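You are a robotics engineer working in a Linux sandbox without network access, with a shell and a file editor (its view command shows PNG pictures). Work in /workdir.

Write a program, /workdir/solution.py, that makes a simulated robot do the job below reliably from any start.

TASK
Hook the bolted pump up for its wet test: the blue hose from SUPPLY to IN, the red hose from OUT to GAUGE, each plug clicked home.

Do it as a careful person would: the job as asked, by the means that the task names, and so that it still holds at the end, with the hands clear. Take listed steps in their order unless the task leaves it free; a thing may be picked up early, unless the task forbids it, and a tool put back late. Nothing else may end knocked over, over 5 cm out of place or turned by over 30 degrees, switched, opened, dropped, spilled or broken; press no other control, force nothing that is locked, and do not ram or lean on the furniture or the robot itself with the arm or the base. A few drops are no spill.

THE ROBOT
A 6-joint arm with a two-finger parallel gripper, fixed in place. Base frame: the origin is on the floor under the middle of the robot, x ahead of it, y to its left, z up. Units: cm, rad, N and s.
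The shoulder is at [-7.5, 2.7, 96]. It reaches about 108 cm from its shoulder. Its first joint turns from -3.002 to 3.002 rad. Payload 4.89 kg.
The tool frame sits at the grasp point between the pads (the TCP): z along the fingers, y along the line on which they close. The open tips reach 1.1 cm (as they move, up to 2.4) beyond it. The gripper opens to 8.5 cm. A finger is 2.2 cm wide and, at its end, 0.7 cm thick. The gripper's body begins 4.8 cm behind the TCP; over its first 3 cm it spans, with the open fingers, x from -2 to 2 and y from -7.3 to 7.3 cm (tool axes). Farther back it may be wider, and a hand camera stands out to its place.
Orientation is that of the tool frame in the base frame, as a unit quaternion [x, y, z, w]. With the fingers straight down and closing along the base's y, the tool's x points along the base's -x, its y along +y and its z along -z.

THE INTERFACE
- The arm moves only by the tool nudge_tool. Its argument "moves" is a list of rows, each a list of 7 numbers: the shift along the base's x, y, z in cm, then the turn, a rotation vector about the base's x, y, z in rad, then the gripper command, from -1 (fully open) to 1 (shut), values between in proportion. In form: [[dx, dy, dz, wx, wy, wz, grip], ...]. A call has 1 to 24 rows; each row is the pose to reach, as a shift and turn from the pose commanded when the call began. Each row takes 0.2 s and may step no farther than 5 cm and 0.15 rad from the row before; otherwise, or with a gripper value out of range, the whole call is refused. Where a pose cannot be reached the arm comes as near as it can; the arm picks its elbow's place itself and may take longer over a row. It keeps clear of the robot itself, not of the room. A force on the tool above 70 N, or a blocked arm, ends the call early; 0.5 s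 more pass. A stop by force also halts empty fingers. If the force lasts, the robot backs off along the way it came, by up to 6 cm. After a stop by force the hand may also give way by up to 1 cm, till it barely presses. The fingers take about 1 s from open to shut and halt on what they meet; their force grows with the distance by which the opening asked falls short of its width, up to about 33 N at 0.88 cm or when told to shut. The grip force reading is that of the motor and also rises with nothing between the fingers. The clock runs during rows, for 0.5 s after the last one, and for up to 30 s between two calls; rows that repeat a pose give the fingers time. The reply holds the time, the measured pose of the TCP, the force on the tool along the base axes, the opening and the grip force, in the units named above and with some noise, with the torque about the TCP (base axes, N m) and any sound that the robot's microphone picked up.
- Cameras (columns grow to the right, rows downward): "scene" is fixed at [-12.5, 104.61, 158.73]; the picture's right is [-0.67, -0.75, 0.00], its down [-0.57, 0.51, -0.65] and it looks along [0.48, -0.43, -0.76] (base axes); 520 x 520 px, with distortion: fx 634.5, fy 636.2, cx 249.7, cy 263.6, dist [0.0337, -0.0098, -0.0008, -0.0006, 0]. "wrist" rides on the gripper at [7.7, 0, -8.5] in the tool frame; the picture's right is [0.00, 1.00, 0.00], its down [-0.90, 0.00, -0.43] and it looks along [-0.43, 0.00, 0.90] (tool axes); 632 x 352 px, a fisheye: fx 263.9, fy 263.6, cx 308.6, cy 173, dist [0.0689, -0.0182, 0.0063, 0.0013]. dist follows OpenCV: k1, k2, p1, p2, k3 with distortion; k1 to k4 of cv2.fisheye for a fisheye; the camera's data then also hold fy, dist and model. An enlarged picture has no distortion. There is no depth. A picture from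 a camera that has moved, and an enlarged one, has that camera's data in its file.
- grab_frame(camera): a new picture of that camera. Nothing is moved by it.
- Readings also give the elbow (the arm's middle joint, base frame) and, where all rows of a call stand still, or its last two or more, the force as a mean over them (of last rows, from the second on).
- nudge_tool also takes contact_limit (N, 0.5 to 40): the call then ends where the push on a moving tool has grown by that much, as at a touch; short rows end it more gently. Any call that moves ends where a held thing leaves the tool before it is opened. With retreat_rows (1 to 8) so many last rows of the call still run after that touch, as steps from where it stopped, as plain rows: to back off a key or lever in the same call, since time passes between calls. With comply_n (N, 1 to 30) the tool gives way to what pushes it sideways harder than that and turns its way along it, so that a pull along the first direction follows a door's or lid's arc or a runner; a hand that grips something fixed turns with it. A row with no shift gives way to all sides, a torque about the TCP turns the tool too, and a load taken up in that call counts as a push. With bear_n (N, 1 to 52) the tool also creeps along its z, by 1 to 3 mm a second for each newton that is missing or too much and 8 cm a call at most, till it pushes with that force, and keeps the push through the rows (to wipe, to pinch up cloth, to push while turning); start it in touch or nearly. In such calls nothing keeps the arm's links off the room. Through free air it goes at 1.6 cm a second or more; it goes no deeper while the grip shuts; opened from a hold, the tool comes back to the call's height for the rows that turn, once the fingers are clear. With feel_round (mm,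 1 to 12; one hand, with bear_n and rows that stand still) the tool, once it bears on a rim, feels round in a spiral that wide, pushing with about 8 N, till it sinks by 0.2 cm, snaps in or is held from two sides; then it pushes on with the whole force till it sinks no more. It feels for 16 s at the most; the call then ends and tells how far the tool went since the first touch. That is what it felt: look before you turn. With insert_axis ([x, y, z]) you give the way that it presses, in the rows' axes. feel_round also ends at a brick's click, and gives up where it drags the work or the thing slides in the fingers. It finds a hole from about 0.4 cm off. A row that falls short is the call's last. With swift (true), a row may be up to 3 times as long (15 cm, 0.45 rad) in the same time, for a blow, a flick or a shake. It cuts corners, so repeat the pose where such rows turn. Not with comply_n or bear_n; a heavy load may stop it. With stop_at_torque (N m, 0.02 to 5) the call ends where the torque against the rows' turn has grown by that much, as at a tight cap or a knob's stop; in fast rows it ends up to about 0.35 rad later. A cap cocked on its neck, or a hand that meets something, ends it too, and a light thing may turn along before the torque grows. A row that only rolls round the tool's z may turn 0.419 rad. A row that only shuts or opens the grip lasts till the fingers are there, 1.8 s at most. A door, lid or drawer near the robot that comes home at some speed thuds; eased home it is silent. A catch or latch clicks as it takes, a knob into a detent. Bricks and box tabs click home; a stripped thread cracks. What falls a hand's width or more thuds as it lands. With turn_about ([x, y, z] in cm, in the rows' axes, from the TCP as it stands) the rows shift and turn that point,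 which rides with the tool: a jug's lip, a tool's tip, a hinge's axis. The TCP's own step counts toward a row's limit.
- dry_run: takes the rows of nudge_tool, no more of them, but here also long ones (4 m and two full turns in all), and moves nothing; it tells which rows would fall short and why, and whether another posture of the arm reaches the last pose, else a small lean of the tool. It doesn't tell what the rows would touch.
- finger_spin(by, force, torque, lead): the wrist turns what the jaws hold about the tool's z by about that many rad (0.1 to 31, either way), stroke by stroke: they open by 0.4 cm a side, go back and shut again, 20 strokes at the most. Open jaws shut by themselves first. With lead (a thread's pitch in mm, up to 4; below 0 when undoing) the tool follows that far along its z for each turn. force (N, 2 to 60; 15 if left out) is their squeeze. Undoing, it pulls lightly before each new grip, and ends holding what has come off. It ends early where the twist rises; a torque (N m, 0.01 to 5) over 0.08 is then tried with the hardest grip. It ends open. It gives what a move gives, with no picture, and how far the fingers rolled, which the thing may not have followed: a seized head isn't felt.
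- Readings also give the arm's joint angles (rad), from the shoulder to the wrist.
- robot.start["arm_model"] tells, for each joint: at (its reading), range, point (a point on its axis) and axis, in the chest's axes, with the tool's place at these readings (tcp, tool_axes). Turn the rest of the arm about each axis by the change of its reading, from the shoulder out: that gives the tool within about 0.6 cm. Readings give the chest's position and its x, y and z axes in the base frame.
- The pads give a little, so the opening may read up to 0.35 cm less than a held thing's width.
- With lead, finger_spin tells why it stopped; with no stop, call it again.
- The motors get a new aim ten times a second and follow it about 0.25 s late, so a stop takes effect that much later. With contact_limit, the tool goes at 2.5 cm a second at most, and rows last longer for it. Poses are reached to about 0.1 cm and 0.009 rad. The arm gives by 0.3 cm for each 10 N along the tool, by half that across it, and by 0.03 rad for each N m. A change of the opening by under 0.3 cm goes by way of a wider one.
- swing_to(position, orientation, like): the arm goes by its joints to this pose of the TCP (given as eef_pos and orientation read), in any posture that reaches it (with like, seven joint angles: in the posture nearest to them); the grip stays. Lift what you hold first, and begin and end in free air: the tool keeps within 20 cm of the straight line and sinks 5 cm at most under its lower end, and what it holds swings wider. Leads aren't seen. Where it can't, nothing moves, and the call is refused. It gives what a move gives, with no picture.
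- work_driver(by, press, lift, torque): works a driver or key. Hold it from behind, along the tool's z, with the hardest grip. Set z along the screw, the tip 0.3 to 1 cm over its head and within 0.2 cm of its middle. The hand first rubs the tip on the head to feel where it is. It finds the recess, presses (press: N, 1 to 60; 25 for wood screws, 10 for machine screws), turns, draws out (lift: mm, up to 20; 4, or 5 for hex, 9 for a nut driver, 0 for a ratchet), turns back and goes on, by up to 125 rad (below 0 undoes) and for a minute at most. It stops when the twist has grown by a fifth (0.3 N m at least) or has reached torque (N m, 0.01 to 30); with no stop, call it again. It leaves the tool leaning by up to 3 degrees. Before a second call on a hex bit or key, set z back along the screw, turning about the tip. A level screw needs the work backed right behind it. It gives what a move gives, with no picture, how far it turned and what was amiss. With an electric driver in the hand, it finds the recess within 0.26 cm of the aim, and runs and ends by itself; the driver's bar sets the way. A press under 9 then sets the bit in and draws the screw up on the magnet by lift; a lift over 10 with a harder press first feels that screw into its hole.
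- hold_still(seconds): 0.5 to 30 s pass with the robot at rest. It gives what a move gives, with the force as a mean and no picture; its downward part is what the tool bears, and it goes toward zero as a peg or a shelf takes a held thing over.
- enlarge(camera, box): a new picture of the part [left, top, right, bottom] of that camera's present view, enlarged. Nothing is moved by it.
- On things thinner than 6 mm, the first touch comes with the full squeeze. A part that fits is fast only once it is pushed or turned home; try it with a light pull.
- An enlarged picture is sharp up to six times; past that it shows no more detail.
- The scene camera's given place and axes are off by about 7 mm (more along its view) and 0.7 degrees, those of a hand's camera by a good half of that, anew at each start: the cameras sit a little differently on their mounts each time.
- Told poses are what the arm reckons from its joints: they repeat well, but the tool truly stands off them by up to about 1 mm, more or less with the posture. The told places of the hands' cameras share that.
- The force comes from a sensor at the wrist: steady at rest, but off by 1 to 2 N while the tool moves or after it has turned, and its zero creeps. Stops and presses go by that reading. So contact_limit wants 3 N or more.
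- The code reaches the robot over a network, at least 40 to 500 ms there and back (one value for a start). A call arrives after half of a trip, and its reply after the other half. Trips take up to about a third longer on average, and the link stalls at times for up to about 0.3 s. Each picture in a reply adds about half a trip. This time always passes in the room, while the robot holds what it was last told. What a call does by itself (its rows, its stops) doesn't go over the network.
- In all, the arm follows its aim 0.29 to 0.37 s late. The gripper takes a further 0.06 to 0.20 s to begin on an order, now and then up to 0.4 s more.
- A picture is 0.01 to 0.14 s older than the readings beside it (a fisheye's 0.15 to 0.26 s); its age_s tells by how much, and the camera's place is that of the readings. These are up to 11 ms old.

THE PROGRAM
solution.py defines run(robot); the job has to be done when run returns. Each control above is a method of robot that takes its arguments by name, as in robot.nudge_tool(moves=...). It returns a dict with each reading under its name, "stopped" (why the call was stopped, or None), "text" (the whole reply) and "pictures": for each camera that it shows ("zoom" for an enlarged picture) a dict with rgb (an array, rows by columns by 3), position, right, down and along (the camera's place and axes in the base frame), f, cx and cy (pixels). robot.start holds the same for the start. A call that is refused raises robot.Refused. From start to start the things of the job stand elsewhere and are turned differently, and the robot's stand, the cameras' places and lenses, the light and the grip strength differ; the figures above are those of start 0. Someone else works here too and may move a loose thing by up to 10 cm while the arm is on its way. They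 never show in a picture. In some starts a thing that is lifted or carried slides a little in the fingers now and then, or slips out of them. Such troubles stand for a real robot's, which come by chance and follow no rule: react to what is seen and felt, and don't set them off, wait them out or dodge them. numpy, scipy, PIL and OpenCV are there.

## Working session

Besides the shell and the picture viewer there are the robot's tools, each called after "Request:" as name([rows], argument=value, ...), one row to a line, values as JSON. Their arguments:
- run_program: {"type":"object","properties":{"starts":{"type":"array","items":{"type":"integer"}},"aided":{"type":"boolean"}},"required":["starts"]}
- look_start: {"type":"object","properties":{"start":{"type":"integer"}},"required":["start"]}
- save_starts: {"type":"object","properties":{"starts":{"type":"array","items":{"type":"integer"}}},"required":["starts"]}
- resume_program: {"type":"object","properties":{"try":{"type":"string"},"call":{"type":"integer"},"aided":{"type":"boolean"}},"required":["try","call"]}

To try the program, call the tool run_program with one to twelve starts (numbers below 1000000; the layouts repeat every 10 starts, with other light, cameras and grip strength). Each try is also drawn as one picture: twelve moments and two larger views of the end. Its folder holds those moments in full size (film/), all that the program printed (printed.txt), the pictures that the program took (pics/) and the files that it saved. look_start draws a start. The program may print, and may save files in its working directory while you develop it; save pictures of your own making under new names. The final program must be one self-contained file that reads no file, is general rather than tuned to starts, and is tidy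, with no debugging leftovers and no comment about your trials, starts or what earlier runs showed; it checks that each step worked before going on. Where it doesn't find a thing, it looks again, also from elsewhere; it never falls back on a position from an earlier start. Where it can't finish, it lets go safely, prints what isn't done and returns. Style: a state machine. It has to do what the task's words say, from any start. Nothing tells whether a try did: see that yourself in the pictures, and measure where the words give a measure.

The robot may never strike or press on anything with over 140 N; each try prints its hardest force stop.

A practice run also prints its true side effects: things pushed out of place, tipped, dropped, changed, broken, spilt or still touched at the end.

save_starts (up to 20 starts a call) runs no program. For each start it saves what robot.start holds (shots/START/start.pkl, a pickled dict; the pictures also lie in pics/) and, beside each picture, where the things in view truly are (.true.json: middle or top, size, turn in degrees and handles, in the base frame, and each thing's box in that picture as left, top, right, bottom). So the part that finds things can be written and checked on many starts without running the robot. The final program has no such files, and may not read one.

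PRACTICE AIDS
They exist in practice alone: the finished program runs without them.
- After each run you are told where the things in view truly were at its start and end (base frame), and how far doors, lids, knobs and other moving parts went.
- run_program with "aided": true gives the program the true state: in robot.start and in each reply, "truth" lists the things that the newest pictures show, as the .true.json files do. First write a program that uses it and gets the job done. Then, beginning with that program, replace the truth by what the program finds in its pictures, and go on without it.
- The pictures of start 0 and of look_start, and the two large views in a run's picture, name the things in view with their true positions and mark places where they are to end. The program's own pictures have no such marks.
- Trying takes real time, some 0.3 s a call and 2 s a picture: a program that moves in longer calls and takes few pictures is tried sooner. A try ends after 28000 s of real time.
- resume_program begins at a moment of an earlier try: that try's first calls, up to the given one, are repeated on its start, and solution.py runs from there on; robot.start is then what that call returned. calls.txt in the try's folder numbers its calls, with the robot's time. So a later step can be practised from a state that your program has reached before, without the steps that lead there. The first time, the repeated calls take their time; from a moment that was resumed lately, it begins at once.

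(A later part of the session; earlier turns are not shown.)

```bash
cd /workdir && cat src/f_hand.py src/g_plan.py
```

```text
# ---------------------------------------------------------------- moving and looking

class Setback(Exception):
    """A step did not go as planned."""


class Hand:
    """Moves the tool, keeping the arm off the bench's things, and takes pictures with it."""

    def __init__(self, robot):
        self.robot = robot
        self.model = ArmModel(robot.start)
        self.reading = robot.start
        self.aim = self.pose
        self.opening = FULL_OPENING
        self.bench = None
        self.hoses = {}                     # by colour, balls round the hoses that stand in the air
        self.mount_error = np.zeros(6)
        self.lens = robot.start["pictures"]["wrist"]
        position, axes = self.pose
        self.eye = (self.lens["position"] - position) @ axes
        self.eye_axes = axes.T @ frame(self.lens["along"], self.lens["right"])

    @property
    def pose(self):
        return np.array(self.reading["eef_pos"], float), Rotation.from_quat(self.reading["orientation"]).as_matrix()

    @property
    def joints(self):
        return np.delete(np.array(self.reading["joint angles"], float), 2)

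    @property
    def width(self):
        return self.reading["gripper_width"]

    @property
    def force(self):
        return np.array(self.reading.get("mean force", self.reading["force"]), float)

    def follow(self, poses, rest=1, **options):
        """Go through the poses, one a row, and rest for some rows.  Returns why it stopped early, if it did."""
        poses = list(poses) + [poses[-1]] * rest
        grip = 1 - 2 * self.opening / FULL_OPENING
        for first in range(0, len(poses), 24):
            batch = poses[first:first + 24]
            rows = [np.concatenate([p - self.aim[0], turn_between(self.aim[1], axes), [grip]]).tolist()
                    for p, axes in batch]
            self.reading = self.robot.nudge_tool(moves=rows, **options)
            self.aim = batch[-1]
            astray = length(self.pose[0] - self.aim[0]) > 1.5 or length(turn_between(self.pose[1], self.aim[1])) > 0.1
            if self.reading["stopped"] or astray:
                self.aim = self.pose
                return self.reading["stopped"] or "the arm fell short"
        return None

    def move(self, pose, step, rest=0):
        """Straight through free air."""
        stopped = self.follow(line(self.aim, pose, step), rest)
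        if stopped:
            raise Setback(f"a move was stopped: {stopped}")

    def set_opening(self, opening):
        self.opening = opening
        self.follow([self.aim], rest=2)

    def clearance(self, q, opening, pad_allowance=0.0, hoses=None):
        """The least distance from the arm and hand to the fixed things and the hoses in the air.

        The finger pads count as farther off than they are by pad_allowance.
        """
        if q is None:
            return -np.inf
        position, axes = self.model.pose(q)
        hand = hand_balls(opening)
        hand[:, :3] = position + hand[:, :3] @ axes.T
        hand[hand[:, 3] < 1.0, 3] -= pad_allowance
        arm = self.model.arm_balls(q)
        balls = np.vstack([hand, arm])
        if self.bench is None:
            room = np.min(balls[:, 2] - balls[:, 3]) - (USUAL_BENCH_HEIGHT + 27)
        else:
            room = np.min(self.bench.distance(balls[:, :3]) - balls[:, 3])
        to_hoses = [gap_between(balls, hose) for hose in (hoses or self.hoses).values()]
        to_stand = np.min(length(hand[:, :2] - self.model.base[:2]) - hand[:, 3]) - STAND_RADIUS
        return min(room, to_stand, gap_between(hand, arm[:10]) + 1.5, *to_hoses)

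    def can_follow(self, corners, margin=None):
        """Whether the joints can take the tool along straight lines through these poses, with this much room."""
        way = [self.model.joints(pose) for a, b in zip(corners, corners[1:]) for pose in [a] + line(a, b, 3.0, 0.2)]
        if any(q is None for q in way) or np.abs(np.diff(way, axis=0)).max() > 1.0:
            return False
        return margin is None or all(self.clearance(q, GRIP_OPENING) > margin for q in way)

    def leg(self, start, end):
        """Joint angles from start to end, a row's length apart and without the start."""
        probe = [self.model.pose(q) for q in np.linspace(start, end, 7)]
        rows = max(max(length(b[0] - a[0]) / 3.5, length(turn_between(a[1], b[1])) / 0.125)
                   for a, b in zip(probe, probe[1:]))
        return list(np.linspace(start, end, int(np.ceil(6 * rows - 1e-6)) + 1)[1:])

    def route(self, goal, margin=2.0):
        """Poses that lead by the joints to the goal's angles, over or in front of whatever is in the way."""
        start, opening = self.joints, max(self.opening, self.width)
        margin = min(margin, self.clearance(start, opening) - 0.2, self.clearance(goal, opening) - 0.2)

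        def is_clear(a, b):
            return all(self.clearance(q, opening) >= margin for q in self.leg(a, b))

        def exits(q):
            pose = self.model.pose(q)
            ways = [-pose[1][:, 2], UP] + ([-self.bench.back, UP - self.bench.back] if self.bench else [])
            aside = [self.model.joints(shifted(pose, by * way)) for way in ways for by in (6, 12, 20)]
            raised = [q - by * np.array([0, 1, 0, 1, 0, 0]) for by in (0.2, 0.35, 0.5)]
            return [q] + [e for e in aside + raised if e is not None and np.abs(e - q).max() < 1.5 and is_clear(q, e)]

        detours = [(start, goal)] if is_clear(start, goal) else itertools.product(exits(start), exits(goal))
        for first, last in sorted(detours, key=lambda d: length(np.diff([start, *d, goal], axis=0)).sum()):
            if is_clear(first, last):
                way = self.leg(start, first) + self.leg(first, last) + self.leg(last, goal)
                return [self.model.pose(q) for q in way or [goal]]
        return None

    def travel(self, pose, rest=2):
        goal = self.model.joints(pose)
        way = None if goal is None else self.route(goal)
        if way is None:
            raise Setback("no clear way leads there")
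        stopped = self.follow(way, rest)
        if stopped:
            raise Setback(f"a move was stopped: {stopped}")

    def go(self, pose):
        """Straight to the pose where the arm can, otherwise by the joints."""
        if self.can_follow([self.aim, pose], -0.5):
            self.move(pose, 1.5)
        else:
            self.travel(pose)

    def picture(self, target, radius):
        """An enlarged picture from the wrist camera of the ball of this radius round the target."""
        position, axes = self.pose
        local = (target - position - axes @ self.eye) @ axes @ self.eye_axes - self.mount_error[:3]
        lens = self.lens
        matrix = np.array([[lens["f"], 0, lens["cx"]], [0, lens["fy"], lens["cy"]], [0, 0, 1]])
        flat = (local[:2] / max(local[2], 1.0)).reshape(1, 1, 2)
        middle = cv2.fisheye.distortPoints(flat, matrix, np.array(lens["dist"], float)).ravel()
        half = np.clip(lens["f"] * np.arctan(radius / length(local)), 50, 175)
        size = np.array(lens["rgb"].shape[1::-1])
        middle = np.clip(middle, 50, size - 50)
        box = np.concatenate([np.maximum(middle - half, 0), np.minimum(middle + half, size)])
        reply = self.robot.enlarge(camera="wrist", box=[int(round(b)) for b in box])
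        return View(reply["pictures"]["zoom"], self.mount_error)

    def face(self, target, azimuth, dip, distance, roll=0.0):
        """Bring the camera as near as it can come to looking at the target from this side.  False if it can't."""
        above_fingers = frame(self.eye_axes @ [0, -0.25, 1], self.eye_axes[:, 0])
        changes = itertools.product((0, -0.25, 0.25, -0.5, 0.5, -0.9, 0.9), (0, -0.15, 0.15, -0.3, 0.3),
                                    (0, 4, 8, 14), (0, -0.4, 0.4, -0.8, 0.8, -1.3, 1.3))
        for round_by, dip_by, back_by, roll_by in sorted(changes, key=lambda c: np.abs(c) @ [1, 1.6, 0.07, 0.4]):
            sight = heading(azimuth + round_by, dip + dip_by)
            eye = target - (distance + back_by) * sight
            level = heading(azimuth + round_by + np.pi / 2)
            axes = turn(sight * (roll + roll_by)) @ frame(sight, level) @ above_fingers.T
            goal = self.model.joints((eye - axes @ self.eye, axes))
            if self.clearance(goal, max(self.opening, self.width)) < 2.0:
                continue
            if self.bench is not None and self.bench.hides(target, eye) or self.route(goal) is None:
                continue
            self.travel(self.model.pose(goal))
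            return True
        return False

    def bearing(self, point):
        """The compass direction in which the arm stretches to reach a point."""
        return azimuth_of(point - self.model.base)


def gap_between(balls, others):
    return np.min(length(balls[:, None, :3] - others[:, :3]) - balls[:, None, 3] - others[:, 3])


# ---------------------------------------------------------------- planning grips

def relative(pose, to):
    return (pose[0] - to[0]) @ to[1], to[1].T @ pose[1]


def absolute(pose, within):
    return within[0] + within[1] @ pose[0], within[1] @ pose[1]


def shifted(pose, by):
    return pose[0] + by, pose[1]


def backed_off(pose, by):
    return shifted(pose, -by * pose[1][:, 2])


def grip_pose(plug, lean, inward, bite):
    """The tool's pose that grips the hexagon.

    The fingers come in along inward (square to the plug) and toward the nose, at the angle lean to the plug's
    axis.  They reach past the axis by bite and stay behind the face that will sit on the socket.  The camera is
    on the nose's side, or with a negative lean on the hose's.
    """
    axis, tip = plug[1][:, 2], finger_reach(2 * HEX_RADIUS)
    sine, cosine = abs(np.sin(lean)), np.cos(lean)
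    along = FINGER_HALF_WIDTH * sine + tip * cosine + 0.3 - HEX_HALF
    deep = FINGER_HALF_WIDTH * abs(cosine) + tip * sine - bite
    return plug[0] - along * axis - deep * inward, frame(axis * cosine + inward * sine, np.sign(lean) * axis)


def over_socket(held, socket, azimuth, height):
    """The tool's pose, facing azimuth, that holds the plug upright and this far above its seat in the socket."""
    axes = frame(-UP, heading(azimuth)) @ frame(held[1][:, 2], UP).T
    return socket + (HEX_HALF + height) * UP - axes @ held[0], axes


def seat_of(socket):
    return socket + HEX_HALF * UP, frame(-UP, heading(0))


def hose_balls(first, second):
    """Balls round the curve that a hose roughly takes between two plugs; wider where that is less sure."""
    t = np.linspace(0, 1, 17)[:, None]
    step = HOSE_LENGTH / (len(t) - 1)
    start, end = ([plug[0], plug[0] - step * plug[1][:, 2]] for plug in (first, second))
    arch = (1 - t) * start[1] + t * end[1] + 12 * np.sin(np.pi * t) * UP

    def curve(x):
        return np.vstack([start, x.reshape(-1, 3), end[::-1]])

    def strain(x):
        points = curve(x)
        stretch, bend = length(np.diff(points, axis=0)) - step, np.diff(points, 2, axis=0)
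        return np.concatenate([6 * stretch, bend.ravel(), 0.02 * (points[:, 2] - first[0][2] + 20)])

    points = curve(least_squares(strain, arch[2:-2].ravel(), max_nfev=60).x)
    return np.column_stack([points, 0.8 + 1.2 * np.sin(np.pi * t) ** 2])


def standing_plug(bench, socket, azimuth):
    """Where the loose end comes to stand when the hose arches from a socket toward azimuth."""
    way = heading(azimuth)
    return np.append(socket[:2] + 7.2 * way[:2], bench.top + NOSE_END), frame(-UP - 0.28 * way, way)


def arch_azimuth(tool_azimuth, side):
    """The way that a hose arches from an upright plug in the fingers, if it bends to this side (1 is left)."""
    return tool_azimuth + side * 1.2


def seatings(hand, held, socket, hoses):
    """(azimuth, room) for each side from which the hand can seat a plug that it holds like this."""
    options = []
    for azimuth in azimuth_of(hand.bench.back) + np.radians(np.arange(-40, 91, 5)):
        seated = over_socket(held, socket, azimuth, 0.0)
        others = (shifted(seated, -UP), shifted(seated, 2 * HOVER * UP), backed_off(seated, STAND_OFF))
        if all(hand.model.joints(pose) is not None for pose in others):
            room = hand.clearance(hand.model.joints(seated), GRIP_OPENING, pad_allowance=3.0, hoses=hoses)
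            if room > 0.8:
                options.append((azimuth, room))
    return options


def grips(hand, plug, lean):
    """(pose, room) for each side from which the fingers can get round the plug at this lean."""
    options = []
    for inward in circle(36) @ frame(plug[1][:, 2], heading(0.0, 1.56)).T:
        for bite in (1.1, 0.85, 0.6):
            pose = grip_pose(plug, lean, inward, bite)
            q = hand.model.joints(pose) if pose[1][2, 2] < -0.15 else None
            if all(hand.clearance(q, opening) > 0.05 for opening in (GRIP_OPENING, 2 * HEX_RADIUS)):
                corners = [backed_off(pose, STAND_OFF), pose, shifted(pose, 4 * UP)]
                room = min(hand.clearance(hand.model.joints(c), GRIP_OPENING, pad_allowance=3.0) for c in corners[:2])
                if room > 0.6 and hand.can_follow(corners):
                    options.append((pose, room))
                break
    return options


def tethered_way(bench, grip, held, socket, azimuth):
    """Corners of the way for a plug whose hose is fast at its other end: up first, then across."""
    hover = over_socket(held, socket, azimuth, HOVER)
    centre, axes = absolute(held, grip)
    upright = swing(axes[:, 2], -UP) @ grip[1]
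    raised = np.append(centre[:2] - 1.5 * bench.back[:2], max(socket[2] + HEX_HALF + HOVER + 0.5, centre[2] + 3))
    return [shifted(grip, 3 * UP), (raised - upright @ held[0], upright), hover]


def free_way(hand, grip, held, socket, azimuth):
    """Corners of the way for a plug of a loose hose: up till the hose hangs, and upright over the open bench."""
    back, left, hover = hand.bench.back, hand.bench.left, over_socket(held, socket, azimuth, HOVER)
    in_front = [shifted(hover, HOVER * UP - ahead * back + aside * left)
                for ahead in (12, 9, 6) for aside in (0, 3, 6, 9, 12)]
    upright = next((pose for pose in in_front if hand.can_follow([pose, hover], 0.0)), hover)
    to_go = absolute(held, upright)[0] - absolute(held, grip)[0]
    rise = (to_go[2] - 2) * UP + min(to_go @ back, 0) * back
    lifted, raised = shifted(grip, 3 * UP), [shifted(grip, rise + share * (to_go - rise)) for share in (0, 0.5, 1)]
    return [lifted, *[pose for pose in raised if hand.can_follow([lifted, pose], 1.0)][:1], upright, hover]


Plan = namedtuple("Plan", "cost plug grip azimuth side lay_at", defaults=(None, None, None))
GOOD_COST, RELAYING_COST = 1.3, 0.7


def plan_plugging(hand, colour, plug, other, socket, tethered, leans=range(30, 76, 5)):
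    """The best grip on a plug with the side from which to seat it; other is the hose's other plug, if known.

    A first plug is seated so that the loose end comes to stand in the open, a second so that the hose twists least.
    """
    bench, plans = hand.bench, []
    hoses_then = dict(hand.hoses)
    if tethered:
        hoses_then[colour] = hose_balls(other, seat_of(socket))[:-2]
    for lean in np.radians(leans):
        options = grips(hand, plug, lean)
        ways_in = seatings(hand, relative(plug, options[0][0]), socket, hoses_then) if options else []
        for (grip, grip_room), (azimuth, seat_room) in itertools.product(options, ways_in):
            cost = abs(lean - 0.9) + max(2.2 - grip_room, 0) ** 2 + max(2.2 - seat_room, 0) ** 2
            side = 1 if other is None else np.sign((other[0] - plug[0]) @ grip[1][:, 1])
            if tethered:
                facing = azimuth_of(swing(plug[1][:, 2], -UP) @ grip[1][:, 2])
                hose_swing = azimuth_of(socket - other[0]) - azimuth_of(plug[0] - other[0])
                cost += 0.4 * abs(wrap(azimuth - facing - hose_swing))
            else:
                cost += 1.5 * wrap(arch_azimuth(azimuth, side) - azimuth_of(bench.left - bench.back)) ** 2
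                cost += 3 * abs(grip[1][2, 1])
                cost += 6 * max(lean - 0.96, 0)     # the hose's weight may tip the plug to a greater lean
            plans.append(Plan(cost, plug, grip, azimuth, side))
    for plan in sorted(plans, key=lambda plan: plan.cost):
        way = tethered_way(bench, plan.grip, relative(plug, plan.grip), socket, plan.azimuth)
        if not tethered or hand.can_follow(way):
            return plan
    return None


def plan_pressing(hand, plug):
    """The best grip on a plug that already stands in its socket."""
    return cheapest(Plan(abs(lean - 0.9) + max(2.2 - room, 0) ** 2, plug, grip, azimuth_of(grip[1][:, 2]), 1)
                    for lean in np.radians([40, 50, 60]) for grip, room in grips(hand, plug, lean))


def hose_ends(plugs):
    """Each plug with the hose's other plug, or with None if that was not found."""
    return [(plug, next((other for other in plugs if other is not plug), None)) for plug in plugs]


def bend_of(plug, other):
    """Below zero for the plug from which a lying hose will arch to the left once that plug is stood upright."""
    return np.cross(plug[1][:, 2], (other or plug)[0] - plug[0])[2]


def cheapest(plans):
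    return min(filter(None, plans), key=lambda plan: plan.cost, default=None)


def relayings(hand, colour, plug, other, socket):
    """Plans to draw a loose hose along the bench by this plug, each at the cost of plugging it in from there."""
    bench = hand.bench
    options = [grip for lean in np.radians([90, 80, 100, 70, 110, 60, 120, 45, -90, -100, -80, -70])
               for grip, _ in sorted(grips(hand, plug, lean), key=lambda option: abs(option[0][1][2, 1]))[:1]]
    level = swing(plug[1][:, 2], unit(plug[1][:, 2] * [1, 1, 0])) @ plug[1]
    off_middle = np.clip((plug[0] - (other or plug)[0]) @ bench.back / 2, -4, 4)
    aside = (plug[0] - bench.middle) @ bench.left
    square = wrap(2 * (azimuth_of(bench.left) - azimuth_of(level[:, 2]))) / 2
    for yaw, pull in itertools.product((square + 0.4, square, 0, square - 0.4), (8, 14, 20, 26, 34, 44)):
        left = aside - np.clip(aside + 12, -pull, pull)
        laid = bench.middle + (off_middle - 14) * bench.back + left * bench.left + HEX_RADIUS * UP, turn(yaw * UP) @ level
        for grip in options:
            end = absolute(relative(grip, plug), laid)
            if hand.can_follow([grip, shifted(grip, 2 * UP), shifted(end, 2 * UP), end], 0.0):
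                ends = hose_ends([absolute(relative(each, plug), laid) for each in (plug, other) if each])
                then = cheapest(plan_plugging(hand, colour, *pair, socket, False, [50]) for pair in ends)
                if then:
                    yield Plan(then.cost + RELAYING_COST, plug, grip, lay_at=end)
                break


def plan_first_plug(hand, colour, plugs, socket):
    """Choose the end of a loose hose to plug in first, or to lay down better where the arm can't get at it well."""
    best = None
    for yaw in (0, 0.2, -0.2):          # shutting fingers turn a lying plug by this much
        for plug, other in hose_ends(plugs):
            turned = plug[0], turn(yaw * UP) @ plug[1]
            best = cheapest([best, plan_plugging(hand, colour, turned, other, socket, False)])
        if best and best.cost < GOOD_COST:
            return best
    for plug, other in sorted(hose_ends(plugs), key=lambda end: bend_of(*end)):
        for plan in relayings(hand, colour, plug, other, socket):
            best = cheapest([best, plan])
            if best.cost < GOOD_COST:
                return best
    return best
```

```bash
cd /workdir && cat src/h_job.py; cat dev.py; cat inj.py; cat film.py; cat show.py; cat ed.py; cat devlib.py
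```

```text
# ---------------------------------------------------------------- the job as a state machine

class State(Enum):
    SURVEY = auto()         # find the row of sockets
    CALIBRATE = auto()      # measure the sockets and the camera's mounting
    FIND = auto()           # find the loose plugs of the next step's hose
    INSPECT = auto()        # look at a plug closely and plan the grip
    GRIP = auto()
    RELAY = auto()          # lay the hose down where the arm gets at it better
    CARRY = auto()
    ALIGN = auto()          # see how the plug sits in the fingers and set it over the bore
    ENTER = auto()          # ease the nose into the bore
    PUSH = auto()           # till it clicks
    TUG = auto()            # try the plug with a light pull
    RELEASE = auto()
    VERIFY = auto()         # look at all four plugs
    RECOVER = auto()        # after a setback: put down what is held and get clear
    DONE = auto()
    FAILED = auto()


class Job:
    """Each state has a method of its name, which checks its own work and returns the next state."""

    def __init__(self, robot):
        self.robot = robot
        self.hand = Hand(robot)
        self.calibrated = False
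        self.seated = set()             # sockets whose plug has clicked home and stood a pull
        self.setbacks = Counter()       # by step
        self.loose_ends = {}            # by colour, where a hose's second plug is expected
        self.plugs = []
        self.views = []                 # close pictures of the plug to grip
        self.plan = None
        self.held = None                # the plug's pose in tool axes
        self.trail = []                 # the corners of the way that the held plug has come
        self.misses = 0                 # tries to seat the plug with this grip that failed

    def run(self):
        state = State.SURVEY
        while state not in (State.DONE, State.FAILED):
            try:
                state = getattr(self, state.name.lower())()
            except (Setback, self.robot.Refused) as trouble:
                print(f"{state.name}: {trouble}")
                self.setbacks[self.step] += 1
                state = State.RECOVER if self.setbacks[self.step] <= MOST_SETBACKS + 3 else State.FAILED
        for colour, name in STEPS:
            print(f"{colour} plug in {name}: {'clicked home' if name in self.seated else 'NOT DONE'}")

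    @property
    def step(self):
        """The colour and socket of the first step that isn't done."""
        return next((step for step in STEPS if step[1] not in self.seated), None)

    @property
    def colour(self):
        return self.step[0]

    @property
    def socket(self):
        return self.hand.bench.sockets[self.step[1]]

    @property
    def anchor(self):
        """The pose of the present hose's seated plug, if it has one."""
        names = [name for colour, name in STEPS if colour == self.colour and name in self.seated]
        return seat_of(self.hand.bench.sockets[names[0]]) if names else None

    def height(self, tool):
        """How far above its seat the tool holds the plug."""
        return absolute(self.held, tool)[0][2] - seat_of(self.socket)[0][2]

    def at_height(self, height):
        """The pose straight above or below the tool's aim that holds the plug this far above its seat."""
        return shifted(self.hand.aim, (height - self.height(self.hand.aim)) * UP)

    def in_bore(self, plug):
        offset = plug[0] - seat_of(self.socket)[0]
        return length(offset[:2]) < 0.6 and offset[2] < ENTERED and angle(plug[1][:, 2], -UP) < 0.35

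    def check_hold(self):
        if not 1.4 < self.hand.width < 2.0:
            raise Setback(f"the fingers hold no plug: they are {self.hand.width:.2f} cm apart")

    def survey(self):
        hand, scene = self.hand, self.robot.start["pictures"]["scene"]
        hand.bench = None
        z = USUAL_BENCH_HEIGHT + SOCKET_HEIGHT
        middle = View(scene).on_level([scene["cx"], scene["cy"]], z - 5) + 5 * UP
        sightings = []
        for ahead, left in SURVEY_SPOTS:
            target = middle + [ahead + 3 * self.setbacks[self.step] % 10, left, 0]
            if hand.face(target, 0.3 * hand.bearing(target), 1.15, 34):
                view = hand.picture(target, 30)
                sightings += [(view.position, ray) for ray in socket_rays(view, z)]
                row = socket_row(socket_candidates(sightings, z))
                if row:
                    hand.bench = Bench(row)
                    return State.CALIBRATE
        raise Setback("the sockets were not found")

    def calibrate(self):
        hand, rough = self.hand, self.hand.bench.sockets
        names, sightings = [name for _, name in STEPS], []
        for round_by, dip, distance, roll in ((-0.7, 0.9, 14, -0.3), (0.3, 1.1, 28, -1.3), (-0.2, 1.1, 19, 1.3)):
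            names.reverse()
            for name in names:
                if hand.face(rough[name], hand.bearing(rough[name]) + round_by, dip, distance, roll):
                    view = hand.picture(rough[name], 3)
                    rim = rim_of(view, rough[name])
                    if rim is not None:
                        sightings.append((name, view, (rim - view.position) @ view.axes))
        counts = Counter(sighting[0] for sighting in sightings)
        if any(counts[name] < 2 for name in names):
            raise Setback("not every socket showed in two close pictures")
        sockets, hand.mount_error = adjust(rough, sightings)
        for spare, neighbour in (("RETURN", "SUPPLY"), ("DRAIN", "GAUGE")):
            sockets[spare] = rough[spare] + sockets[neighbour] - rough[neighbour]
        hand.bench, self.calibrated = Bench(sockets), True
        return State.FIND

    def lookouts(self):
        """Places to search for the hose's loose plugs, likeliest first, each with the sides to look from."""
        hand, bench = self.hand, self.hand.bench
        back, variation = azimuth_of(bench.back), 0.15 * ((self.setbacks[self.step] + 1) % 3 - 1)
        if self.anchor:
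            yield self.loose_ends[self.colour][0], [(back + variation + turned, 0.7) for turned in (0.8, -0.4, 0.2)]
        between = np.mean([bench.sockets[name] for colour, name in STEPS if colour == self.colour], axis=0)
        for ahead, left in ((13, 0), (13, -18), (13, 18), (2, 0), (2, 18), (2, -18), (13, -36), (13, 36)):
            target = between - ahead * bench.back + left * bench.left - (SOCKET_HEIGHT - 1) * UP
            yield target, [(hand.bearing(target) + variation + turned, 1.05) for turned in (0.3, -0.9, -0.3)]

    def find(self):
        hand, anchor = self.hand, self.anchor
        wanted, self.plugs = 1 if anchor else 2, []
        for target, sides in self.lookouts():
            views = []
            for azimuth, dip in sides:
                if hand.face(target, azimuth, dip, 34):
                    views.append(hand.picture(target, 22))
                for plug in find_plugs(views, self.colour, hand.bench) if len(views) > 1 else []:
                    if all(length(plug[0] - known[0]) > 1.7 for known in self.plugs + [anchor] if known):
                        self.plugs.append(plug)
                if len(self.plugs) >= wanted:
                    del self.plugs[wanted:]
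                    return State.INSPECT
        if not self.plugs:
            raise Setback(f"no loose {self.colour} plug was found")
        return State.INSPECT

    def choose_plan(self):
        hand, anchor = self.hand, self.anchor
        entered = [plug for plug in self.plugs if self.in_bore(plug)]
        if anchor:
            self.loose_ends[self.colour] = self.plugs[0]
            hand.hoses[self.colour] = hose_balls(anchor, self.plugs[0])[:-2]
        if entered:
            plan = plan_pressing(hand, entered[0])
        elif anchor:
            plan = plan_plugging(hand, self.colour, self.plugs[0], anchor, self.socket, True)
        else:
            plan = plan_first_plug(hand, self.colour, self.plugs, self.socket)
        if plan is None:
            raise Setback(f"the fingers can't get at the {self.colour} plug")
        return plan

    def measure(self, views, guess):
        plug, shares = fit_plug(views, self.colour, guess, hidden=IN_A_SOCKET if self.in_bore(guess) else IN_THE_OPEN)
        if min(shares) < LEAST_OUTLINE:
            raise Setback("a close picture doesn't show the plug where it was seen before")
        return plug

    def inspect(self):
        hand, close_views = self.hand, {}
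        while True:
            self.plan = self.choose_plan()
            chosen = int(np.argmin([length(plug[0] - self.plan.plug[0]) for plug in self.plugs]))
            if chosen in close_views:
                self.views = close_views[chosen]
                self.plugs.insert(0, self.plugs.pop(chosen))
                return State.GRIP
            centre, axes = self.plugs[chosen]
            dip = 1.0 - 0.4 * abs(axes[2, 2])
            close_views[chosen] = [hand.picture(centre, 4) for round_by in (-1.2, 0.3)
                                   if hand.face(centre, hand.bearing(centre) + round_by, dip, 18)]
            if len(close_views[chosen]) < 2:
                raise Setback("the plug can't be seen from two sides")
            self.plugs[chosen] = self.measure(close_views[chosen], self.plugs[chosen])

    def grip(self):
        hand, plan, seen = self.hand, self.plan, self.plugs[0]
        hand.opening = GRIP_OPENING
        hand.travel(backed_off(plan.grip, STAND_OFF))
        plug = self.measure(self.views + [hand.picture(seen[0], 4)], seen)
        grip = shifted(plan.grip, plug[0] - seen[0])
        hand.follow(line(hand.aim, grip, 0.5), contact_limit=9)
        if length(hand.pose[0] - grip[0]) > 0.6:
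            raise Setback("the fingers met something before they were round the plug")
        hand.set_opening(0)
        centre, axes = relative((plug[0], plan.plug[1]), hand.pose)
        self.held, self.trail, self.misses = (centre * [1, 0, 1], axes), [hand.aim], 0
        self.check_hold()
        if self.in_bore(plug):
            return State.PUSH
        return State.RELAY if plan.lay_at else State.CARRY

    def bring(self, corners):
        """Take the held plug through these poses."""
        for corner in corners:
            self.hand.go(corner)
            self.trail.append(corner)
            self.check_hold()

    def put_down(self, pose):
        self.hand.follow(line(self.hand.aim, pose, 0.3), contact_limit=6)

    def relay(self):
        self.bring([shifted(self.hand.aim, 2 * UP), shifted(self.plan.lay_at, 2 * UP)])
        self.put_down(self.plan.lay_at)
        self.let_go()
        return State.FIND

    def carry(self):
        hand = self.hand
        hand.hoses.pop(self.colour, None)
        if self.anchor:
            self.bring(tethered_way(hand.bench, hand.aim, self.held, self.socket, self.plan.azimuth))
        else:
            self.bring(free_way(hand, hand.aim, self.held, self.socket, self.plan.azimuth))
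        return State.ALIGN

    def look_in_hand(self, in_doubt):
        """Measure how the plug sits in the fingers."""
        hand = self.hand
        self.check_hold()
        expected = absolute(self.held, hand.pose)
        view = hand.picture(expected[0], 4.5)
        plug, share = fit_held_plug(view, self.colour, hand.pose, expected, hand.width, in_doubt)
        if share < 0.7 * LEAST_OUTLINE:
            raise Setback("the plug doesn't show clearly between the fingers")
        self.held = relative(plug, hand.pose)
        pad_corner = np.array([FINGER_HALF_WIDTH, 0, finger_reach(hand.width)])
        if (pad_corner - self.held[0]) @ self.held[1][:, 2] > HEX_HALF:
            raise Setback("the plug has slid so that the fingers would meet the socket")

    def align(self):
        hand = self.hand
        hand.move(self.at_height(HOVER), 0.5, rest=1)
        for look in range(5):
            self.look_in_hand(in_doubt=self.misses and look == 0)
            centre, axes = absolute(self.held, hand.aim)
            tip = centre + NOSE_END * axes[:, 2] - self.socket
            if length(tip[:2]) < 0.1 + 0.04 * look and tip[2] < 0.9 and angle(axes[:, 2], -UP) < 0.06:
                return State.ENTER
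            sides = [azimuth for azimuth, _ in seatings(hand, self.held, self.socket, hand.hoses)
                     if abs(azimuth - self.plan.azimuth) < 0.5]
            if not sides:
                raise Setback("the plug has tipped in the fingers so far that the hand can't stand it upright")
            azimuth = min(sides, key=lambda side: abs(side - self.plan.azimuth))
            hand.move(over_socket(self.held, self.socket, azimuth, ON_RIM + 0.6), 1.0, rest=2)
        raise Setback("the plug doesn't come to rest over the bore")

    def try_again(self, trouble):
        """The plug is still in the fingers but not home: set it over the bore anew."""
        self.misses += 1
        if self.misses > 2:
            raise Setback(trouble)
        print(f"{trouble}; trying again")
        return State.ALIGN

    def enter(self):
        hand = self.hand
        hand.follow(line(hand.aim, self.at_height(0.5), 0.1), contact_limit=10)
        self.check_hold()
        if ENTERED < self.height(hand.pose) < ON_RIM + 0.4:
            hand.follow([hand.aim], bear_n=10, feel_round=5, insert_axis=[0, 0, -1])
            hand.aim = hand.pose
            self.check_hold()
        if self.height(hand.pose) > ENTERED:
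            return self.try_again("the nose did not enter the bore")
        return State.PUSH

    def push(self):
        hand = self.hand
        for height in (-0.55, -0.8, -1.05, -1.3):       # the arm gives, so these ask for about 17 to 40 N
            hand.move(self.at_height(height), 0.15, rest=2)
            if any(sound in hand.reading.get("heard", "") for sound in CLICKS):
                break
        return State.TUG

    def tug(self):
        hand = self.hand
        home = self.height(hand.pose)
        hand.move(self.at_height(home), 0.3, rest=2)
        slack = hand.force[2]
        for lift in (0.3, 0.45, 0.6):
            hand.move(self.at_height(home + lift), 0.15, rest=2)
            if slack - hand.force[2] > TEST_PULL and self.height(hand.pose) < home + 0.2:
                hand.move(self.at_height(home), 0.3, rest=1)
                return State.RELEASE
        return self.try_again("the plug gave way to a light pull")

    def let_go(self):
        """Open the fingers and draw them back the way they came."""
        hand = self.hand
        self.held, self.trail = None, []
        hand.set_opening(GRIP_OPENING)
        for away in (backed_off(hand.aim, STAND_OFF), backed_off(hand.aim, 2.5), shifted(hand.aim, 3 * UP)):
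            if hand.can_follow([hand.aim, away]):
                hand.move(away, 1.2)
                return

    def release(self):
        hand, colour, socket, anchor = self.hand, self.colour, self.socket, self.anchor
        if anchor is None:
            self.loose_ends[colour] = standing_plug(hand.bench, socket, arch_azimuth(self.plan.azimuth, self.plan.side))
        hand.hoses[colour] = hose_balls(seat_of(socket), anchor or self.loose_ends[colour])
        self.seated.add(self.step[1])
        self.let_go()
        return State.FIND if self.step else State.VERIFY

    def verify(self):
        hand, bench = self.hand, self.hand.bench
        for colour, name in STEPS[::-1]:
            seat = seat_of(bench.sockets[name])

            def upright(plug):
                return np.concatenate([(plug[0] - seat[0])[:2] / 0.05, plug[1][:2, 2] / 0.02])

            for round_by in (0.3, -0.2, 0.8):
                if hand.face(seat[0], azimuth_of(bench.back) + round_by, 0.4, 22):
                    plug, shares = fit_plug([hand.picture(seat[0], 4)], colour, seat, belief=upright, hidden=IN_A_SOCKET)
                    if shares[0] >= LEAST_OUTLINE and length(plug[0] - seat[0]) < 0.25:
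                        break
            else:
                self.seated.discard(name)
                raise Setback(f"the {colour} plug doesn't show home in {name}")
        return State.DONE

    def recover(self):
        hand = self.hand
        if self.held and self.in_bore(absolute(self.held, hand.pose)):
            self.trail = []             # it may have clicked home, and pulling would force it out
        while self.trail and hand.width > 0.3:
            corner = self.trail.pop()
            if self.trail:
                hand.go(corner)
            else:
                self.put_down(corner)
        self.let_go()
        if self.setbacks[self.step] > MOST_SETBACKS:
            return State.FAILED
        if self.step is None:
            return State.VERIFY
        if self.anchor:
            hand.hoses[self.colour] = hose_balls(self.anchor, self.loose_ends[self.colour])
        return State.FIND if self.calibrated else State.SURVEY


def run(robot):
    Job(robot).run()


# ---- development logging
import pickle, time
np.set_printoptions(precision=2,suppress=True,linewidth=200)
LOG=[]
def _keep(tag,views,*x):
    LOG.append((tag,[dict(v.__dict__,rgb=v.rgb.astype(np.uint8)) for v in views])+x)
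_fit=fit_plug
_held=fit_held_plug
def fit_held_plug(view,colour,tool,expected,width,doubt):
    p,s=_held(view,colour,tool,expected,width,doubt);_keep('fit',[view],colour,expected,p,tool,width);h=relative(p,tool)
    print('    held#%d'%(len(LOG)-1),h[0],'lean %.1f'%np.degrees(angle(h[1][:,2],UP)),'share %.2f'%s,'w',width);return p,s
def fit_plug(views,colour,guess,**o):
    p,s=_fit(views,colour,guess,**o);_keep('fit',views,colour,guess,p,JOB.hand.pose)
    print('    fit#%d'%(len(LOG)-1),p[0],p[1][:,2],'d',p[0]-guess[0],'shares',np.array(s));return p,s
_find=find_plugs
def find_plugs(views,colour,bench):
    P=_find(views,colour,bench);_keep('find',views,colour,P)
    print('    find#%d'%(len(LOG)-1),len(views),*[f'{p[0]}{p[1][:,2]}' for p in P]);return P
_follow=Hand.follow
def follow(self,poses,rest=1,**o):
    st=_follow(self,poses,rest,**o)
    if st or self.reading.get('heard') or STATE[0] in('enter','push','tug'):
        print('    follow',st and st.replace('stopped in ','')[:42],self.reading.get('heard'),'F',self.force,'w',self.width,'h %.2f'%JOB.height(self.pose) if JOB.held is not None and JOB.step else '')
    return st
Hand.follow=follow
_travel=Hand.travel
def travel(self,*a,**k):
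    if self.opening==0: print('    travel by joints with the plug')
    return _travel(self,*a,**k)
Hand.travel=travel
STATE=['']
def _wrap(name):
    f=getattr(Job,name)
    def g(self):
        STATE[0]=name;t=time.process_time()
        print('[%5.1f]'%self.hand.reading['time_s'],name,self.step)
        r=f(self);h=self.hand
        if name=='calibrate': print('    mount',h.mount_error[:3],np.degrees(h.mount_error[3:]),*[h.bench.sockets[n] for n in SOCKET_NAMES])
        if name=='inspect':
            p=self.plan;print('    plan cost %.2f lean %.0f'%(p.cost,np.degrees(angle(p.plug[1][:,2],p.grip[1][:,2]))),'tool',p.grip[1][:,2],'az',p.azimuth and round(np.degrees(p.azimuth)),p.side,p.lay_at and p.lay_at[0],'cpu %.1f'%(time.process_time()-t))
        if name in('grip',) and self.held is not None: print('    held',self.held[0],self.held[1][:,2],'w',h.width)
        return r
    setattr(Job,name,g)
for _s in State:
    if hasattr(Job,_s.name.lower()): _wrap(_s.name.lower())
def run(robot):
    global JOB
    JOB=Job(robot)
    import io,contextlib
    buf=io.StringIO()
    try:
        with contextlib.redirect_stdout(buf): JOB.run()
    finally:
        open('dev.txt','w').write(buf.getvalue());print('\n'.join(l[:95] for l in buf.getvalue().split('\n') if l and (l[0] not in ' [' or 'relay' in l or 'thud' in l or ' pop' in l) and not l.endswith('clicked home')))
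        pickle.dump((JOB.hand.bench and JOB.hand.bench.sockets,JOB.hand.mount_error,LOG),open('log.pkl','wb'))
# ---- development: drop each plug once at a random point of its way
_f2=Hand.follow
INJ={}
def follow(self,poses,rest=1,**o):
    if STATE[0] in('carry','align') and JOB.step and self.opening==0:
        if 'rng' not in INJ: INJ['rng']=np.random.default_rng(int(np.sum(self.lens['rgb'][::7,::7].astype(int)))+SEED)
        if JOB.step not in INJ: INJ[JOB.step]=int(INJ['rng'].integers(6,24 if JOB.anchor else 36))
        n=INJ[JOB.step];poses=list(poses)
        if 0<n<=len(poses):
            _f2(self,poses[:n],0,**o);INJ[JOB.step]=-1
            print('DROP',JOB.step[1],STATE[0],(absolute(JOB.held,self.pose)[0]-JOB.socket).round(0),absolute(JOB.held,self.pose)[1][2,2].round(1))
            self.opening=2.6;_f2(self,[self.aim],3);self.opening=0;_f2(self,[self.aim],3)
            return 'injected drop'
        if n>0: INJ[JOB.step]-=len(poses)
    return _f2(self,poses,rest,**o)
Hand.follow=follow
SEED=0
# ---- development: film the carry from the scene camera
_f3=Hand.follow
FR=[]
def snap(self):
    sc=View(self.robot.start['pictures']['scene']);c=sc.project(JOB.hand.bench.sockets[FILM]+[-6,3,2]);r=sc.f*22/sc.depth(JOB.socket)
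    H,W=sc.rgb.shape[:2];c=np.clip(c,r,[W-r,H-r])
    FR.append(cv2.resize(np.asarray(self.robot.enlarge(camera='scene',box=[int(x) for x in (*(c-r),*(c+r))])['pictures']['zoom']['rgb'],np.uint8)[:,:,::-1],(330,330),interpolation=cv2.INTER_AREA))
    F=FR+[FR[0]*0]*(-len(FR)%5)
    cv2.imwrite('carry.png',np.vstack([np.hstack(F[i:i+5]) for i in range(0,len(F),5)]))
def follow(self,poses,rest=1,**o):
    if STATE[0] in('carry',) and JOB.step[1] in FILMED:
        poses=list(poses)
        for i in range(0,len(poses),4):
            s=_f3(self,poses[i:i+4],0,**o);snap(self)
            print('   ',len(FR)-1,(absolute(JOB.held,self.pose)[0]-JOB.socket).round(0),'axis',absolute(JOB.held,self.pose)[1][:,2],'y',self.pose[1][:,1],self.joints)
            if s: return s
        return None
    return _f3(self,poses,rest,**o)
Hand.follow=follow
_rel=Job.release
def release(self):
    r=_rel(self);snap(self.hand)
    return State.DONE if FILMED[-1] in self.seated else r
Job.release=release
FILM='SUPPLY';FILMED=('SUPPLY','IN')
from devlib import *
import sys
def logof(r):
    r,_,s=str(r).partition('.')
    return pickle.load(open(glob.glob(f'/workdir/runs/{int(r):03d}_start{s or "*"}/log.pkl')[0],'rb'))
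if __name__=='__main__':
    ims=[]
    for a in sys.argv[1:]:
        r,ks=a.split(':');S,e,L=logof(r)
        for k in ks.split(','):
            E=L[int(k)]
            for d in E[1]:
                v=mkview(d);im=bgr(v)
                if E[0]=='fit': draw_plug(v,E[3],im,(255,0,255));draw_plug(v,E[4],im)
                else:
                    for p in E[3]: draw_plug(v,p,im)
                cv2.putText(im,f'{r}:{k}',(5,20),0,.7,(255,255,255),2);ims.append(im)
    mont(ims,'v/m.png',min(len(ims),3 if len(ims) in(3,5,6,9) else 4),480,480)
def sub(f,a,b,n=1):
    f='/workdir/src/'+f+'.py';s=open(f).read()
    assert s.count(a)==n,(s.count(a),a)
    open(f,'w').write(s.replace(a,b))
def between(f,a,b,new):
    f='/workdir/src/'+f+'.py';s=open(f).read()
    assert s.count(a)==1,(s.count(a),a)
    i=s.index(a);j=s.index(b,i)
    open(f,'w').write(s[:i]+new+s[j:])
import json,cv2,numpy as np,glob,pickle
exec(''.join(open(f).read() for f in sorted(glob.glob('/workdir/src/*.py'))))
np.set_printoptions(precision=2,suppress=True,linewidth=160)
def load(f,err=np.zeros(6)):
    c=json.load(open(f[:-4]+'.json'));c['rgb']=cv2.imread(f)[:,:,::-1].copy()
    return View(c,err)
def bgr(v): return np.ascontiguousarray(v.rgb[:,:,::-1]).astype(np.uint8)
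from mont import mont
def mkview(d):
    v=View.__new__(View);v.__dict__.update(d);v.rgb=v.rgb.astype(np.float32);return v
def draw_plug(v,plug,im=None,col=(0,255,0)):
    im=bgr(v) if im is None else im
    P,W,O=plug_edges((v.position-plug[0])@plug[1])
    for u,o in zip(v.project(plug[0]+P@plug[1].T),O): cv2.circle(im,tuple(np.round(np.clip(u,-3000,3000)*16).astype(int)),24,col if o else (0,255,255),-1,cv2.LINE_AA,4)
    return im
```

```bash
cd /workdir && ls runs | tail -30; ls runs/025_start11 runs/025_start11/film; cat runs/025_start11/dev.txt | cut -c1-200 | head -150
```

```text
021_start14
021_start9
022_start0
022_start1
022_start11
022_start14
022_start3
022_start9
023_start0
023_start1
023_start14
023_start2
023_start4
023_start5
023_start6
023_start7
023_start8
023_start9
024_start11
024_start3
025_start10
025_start11
025_start12
025_start13
025_start15
025_start16
025_start17
025_start18
025_start19
025_start4
runs/025_start11:
calls.txt
dev.txt
film
film.png
log.pkl
pics
printed.txt
solution.py

runs/025_start11/film:
00_0s.png
01_25s.png
02_49s.png
03_84s.png
04_109s.png
05_145s.png
06_172s.png
07_222s.png
08_278s.png
09_348s.png
10_408s.png
11_487s.png
[  0.0] survey ('blue', 'SUPPLY')
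[ 12.4] calibrate ('blue', 'SUPPLY')
    mount [ 0.04 -0.14 -0.51] [0.16 0.07 0.01] [40.91 29.64 84.82] [40.95 37.27 84.79] [40.93 54.11 84.79] [40.95 67.88 84.69] [40.93 84.69 84.74] [40.94 92.31 84.73]
[ 51.9] find ('blue', 'SUPPLY')
    find#0 2 [33.92 45.15 74.7 ][-0.54  0.84 -0.05] [27.37 40.49 74.7 ][-0.57  0.82 -0.01]
[ 60.6] inspect ('blue', 'SUPPLY')
    fit#1 [27.4  40.59 74.69] [-0.58  0.81 -0.  ] d [ 0.02  0.1  -0.  ] shares [0.92 0.98]
    plan cost 0.14 lean 50 tool [-0.37  0.52 -0.77] az 60 1.0 None cpu 3.7
[ 69.5] grip ('blue', 'SUPPLY')
    fit#2 [27.37 40.59 74.74] [-0.59  0.81  0.01] d [-0.03  0.    0.04] shares [0.91 1.   0.98]
    held [-0.19  0.    2.37] [0.77 0.   0.64] w 1.81
[ 83.8] carry ('blue', 'SUPPLY')
DROP SUPPLY carry [-14.   3.   1.] -0.0
    follow None thud F [ 0.58 -0.28 -0.59] w 2.65 h -0.12
CARRY: a move was stopped: injected drop
[ 91.2] recover ('blue', 'SUPPLY')
[ 95.0] find ('blue', 'SUPPLY')
    find#3 2 [26.14 41.23 74.7 ][-0.52  0.85 -0.03] [33.78 45.17 74.7 ][-0.46  0.89 -0.01]
[104.3] inspect ('blue', 'SUPPLY')
    fit#4 [26.12 41.31 74.75] [-0.52  0.85 -0.  ] d [-0.03  0.08  0.05] shares [0.91 0.98]
    plan cost 0.10 lean 50 tool [-0.33  0.55 -0.77] az 60 1.0 None cpu 4.1
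[113.5] grip ('blue', 'SUPPLY')
    fit#5 [26.12 41.32 74.76] [-0.53  0.85  0.  ] d [0.   0.01 0.01] shares [0.9  0.98 1.  ]
    held [-0.19 -0.    2.4 ] [ 0.77 -0.    0.64] w 1.81
[128.0] carry ('blue', 'SUPPLY')
[139.7] align ('blue', 'SUPPLY')
    held#6 [-0.16  0.01  2.42] lean 51.3 share 0.80 w 1.81
    held#7 [-0.17 -0.04  2.38] lean 51.5 share 0.93 w 1.81
[145.2] enter ('blue', 'SUPPLY')
    follow None None F [-0.1  0.7  3.9] w 1.81 h 0.64
[151.5] push ('blue', 'SUPPLY')
    follow None snap F [-0.21  1.23 14.39] w 1.81 h -0.01
[154.2] tug ('blue', 'SUPPLY')
    follow None None F [0.66 1.14 1.24] w 1.81 h -0.01
    follow None None F [-1.51  1.83 -9.7 ] w 1.81 h -0.01
    follow None None F [-0.9  2.7 -3.5] w 1.81 h -0.01
[158.7] release ('blue', 'SUPPLY')
[162.4] find ('blue', 'IN')
    find#8 2 [40.84 37.12 86.06][-0.05 -0.   -1.  ]
    find#9 3 [40.86 37.12 86.06][-0.04  0.01 -1.  ] [44.61 42.63 76.97][ 0.16 -0.39 -0.91]
[171.6] inspect ('blue', 'IN')
INSPECT: the fingers can't get at the blue plug
[171.6] recover ('blue', 'IN')
[177.2] find ('blue', 'IN')
    find#10 2 [40.9  37.21 86.11][-0.02  0.03 -1.  ]
    find#11 3 [40.91 37.21 86.11][-0.03  0.01 -1.  ]
    find#12 2 [40.91 37.17 86.14][-0.    0.01 -1.  ]
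    find#13 3 [40.93 37.16 86.09][-0.  0. -1.]
    find#14 2
    find#15 3 [41.04 37.23 85.95][-0.01  0.02 -1.  ]
    find#16 2
    find#17 3
    find#18 2 [40.93 37.2  86.15][-0.03  0.02 -1.  ]
    find#19 3 [40.95 37.2  86.14][-0.01  0.01 -1.  ]
    find#20 2
    find#21 3
    find#22 2
    find#23 3
    find#24 2
    find#25 3
    find#26 2
    find#27 3
FIND: no loose blue plug was found
[284.5] recover ('blue', 'IN')
[288.1] find ('blue', 'IN')
    find#28 2 [40.83 37.21 86.13][-0.04  0.01 -1.  ] [44.48 42.69 77.14][ 0.14 -0.41 -0.9 ]
[294.7] inspect ('blue', 'IN')
INSPECT: the fingers can't get at the blue plug
[294.7] recover ('blue', 'IN')
[300.6] find ('blue', 'IN')
    find#29 2 [40.83 37.17 86.12][-0.04  0.01 -1.  ]
    find#30 3 [40.82 37.19 86.13][-0.04  0.01 -1.  ]
    find#31 2 [40.95 37.16 86.08][-0.    0.01 -1.  ]
    find#32 3 [40.95 37.16 86.07][-0.01  0.01 -1.  ]
    find#33 2
    find#34 3
    find#35 2
    find#36 3
    find#37 2 [40.88 37.22 86.22][-0.02  0.02 -1.  ]
    find#38 3 [40.88 37.2  86.2 ][-0.02  0.02 -1.  ]
    find#39 2
    find#40 3
    find#41 2 [40.93 37.13 86.15][ 0.01  0.   -1.  ]
    find#42 3 [40.93 37.13 86.12][-0.01  0.01 -1.  ]
    find#43 2
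    find#44 3
    find#45 2
    find#46 3
FIND: no loose blue plug was found
[398.9] recover ('blue', 'IN')
[402.5] find ('blue', 'IN')
    find#47 2 [40.91 37.18 86.15][-0.01 -0.   -1.  ]
    find#48 3 [40.91 37.18 86.13][-0.01  0.01 -1.  ]
    find#49 2 [41.01 37.18 86.03][-0.03  0.01 -1.  ]
    find#50 3 [41.01 37.17 86.03][-0.03  0.   -1.  ]
    find#51 2
    find#52 3 [41.1  37.27 85.91][-0.02  0.01 -1.  ]
    find#53 2
    find#54 3
    find#55 2 [40.91 37.23 86.15][-0.02  0.02 -1.  ]
    find#56 3 [40.93 37.21 86.13][-0.02  0.01 -1.  ]
    find#57 2
    find#58 3
    find#59 2
    find#60 3
    follow the arm fell short None F [-0.7 -6.1 -2.5] w 4.24 
FIND: a move was stopped: the arm fell short
[485.7] recover ('blue', 'IN')
blue plug in SUPPLY: clicked home
blue plug in IN: NOT DONE
red plug in OUT: NOT DONE
red plug in GAUGE: NOT DONE
```

View /workdir/runs/025_start11/film.png

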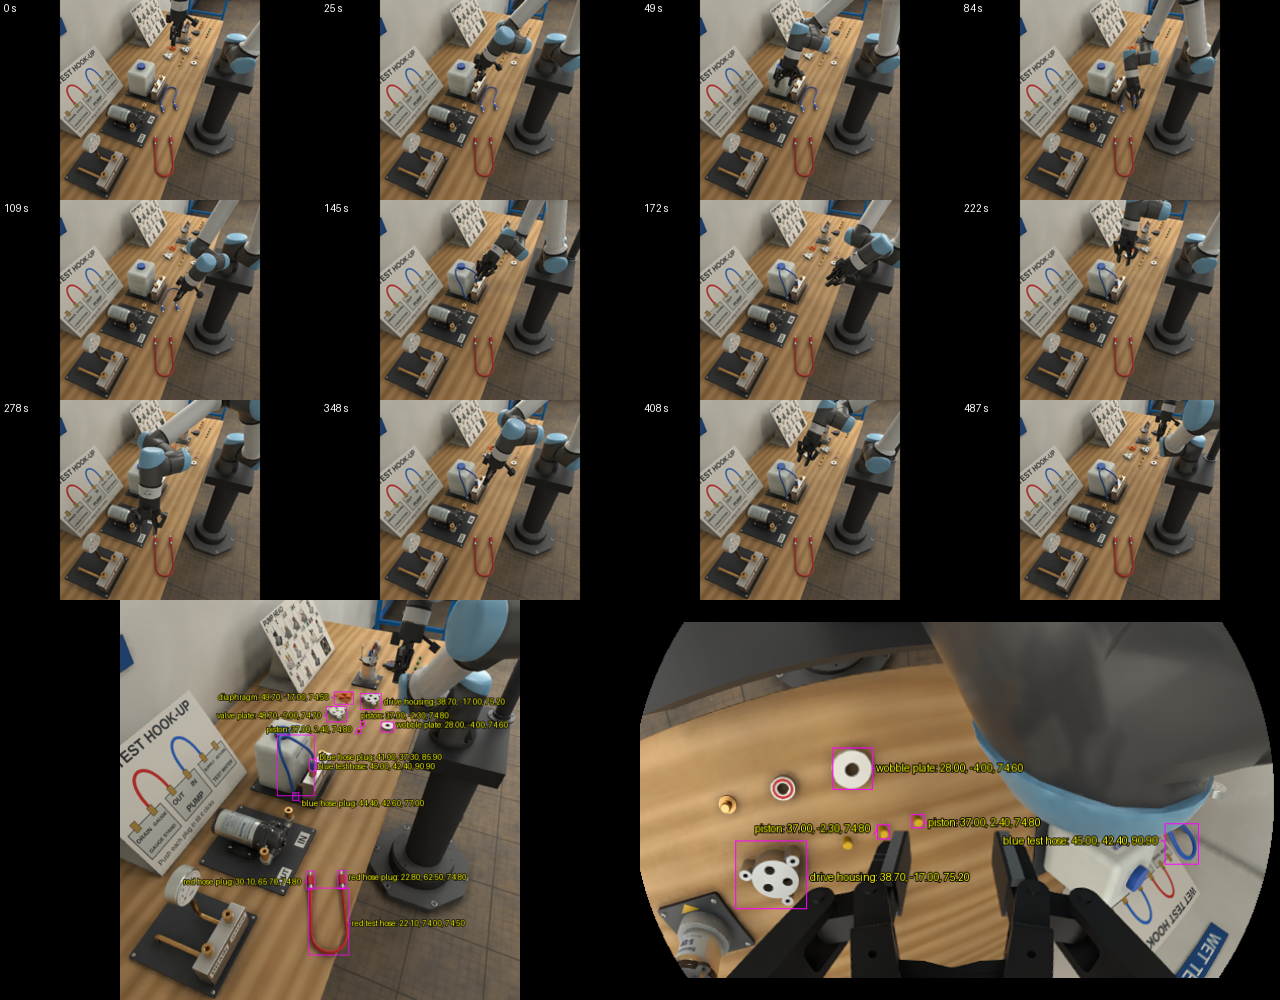

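```bash
cd /workdir && python show.py 25.11:9 && tail -5 runs/025_start11/calls.txt | cut -c1-600
```

```text
248 479.6 s enlarge
249 484.4 s nudge_tool
250 484.5 s enlarge
251 485.7 s nudge_tool
252 487.2 s nudge_tool
```

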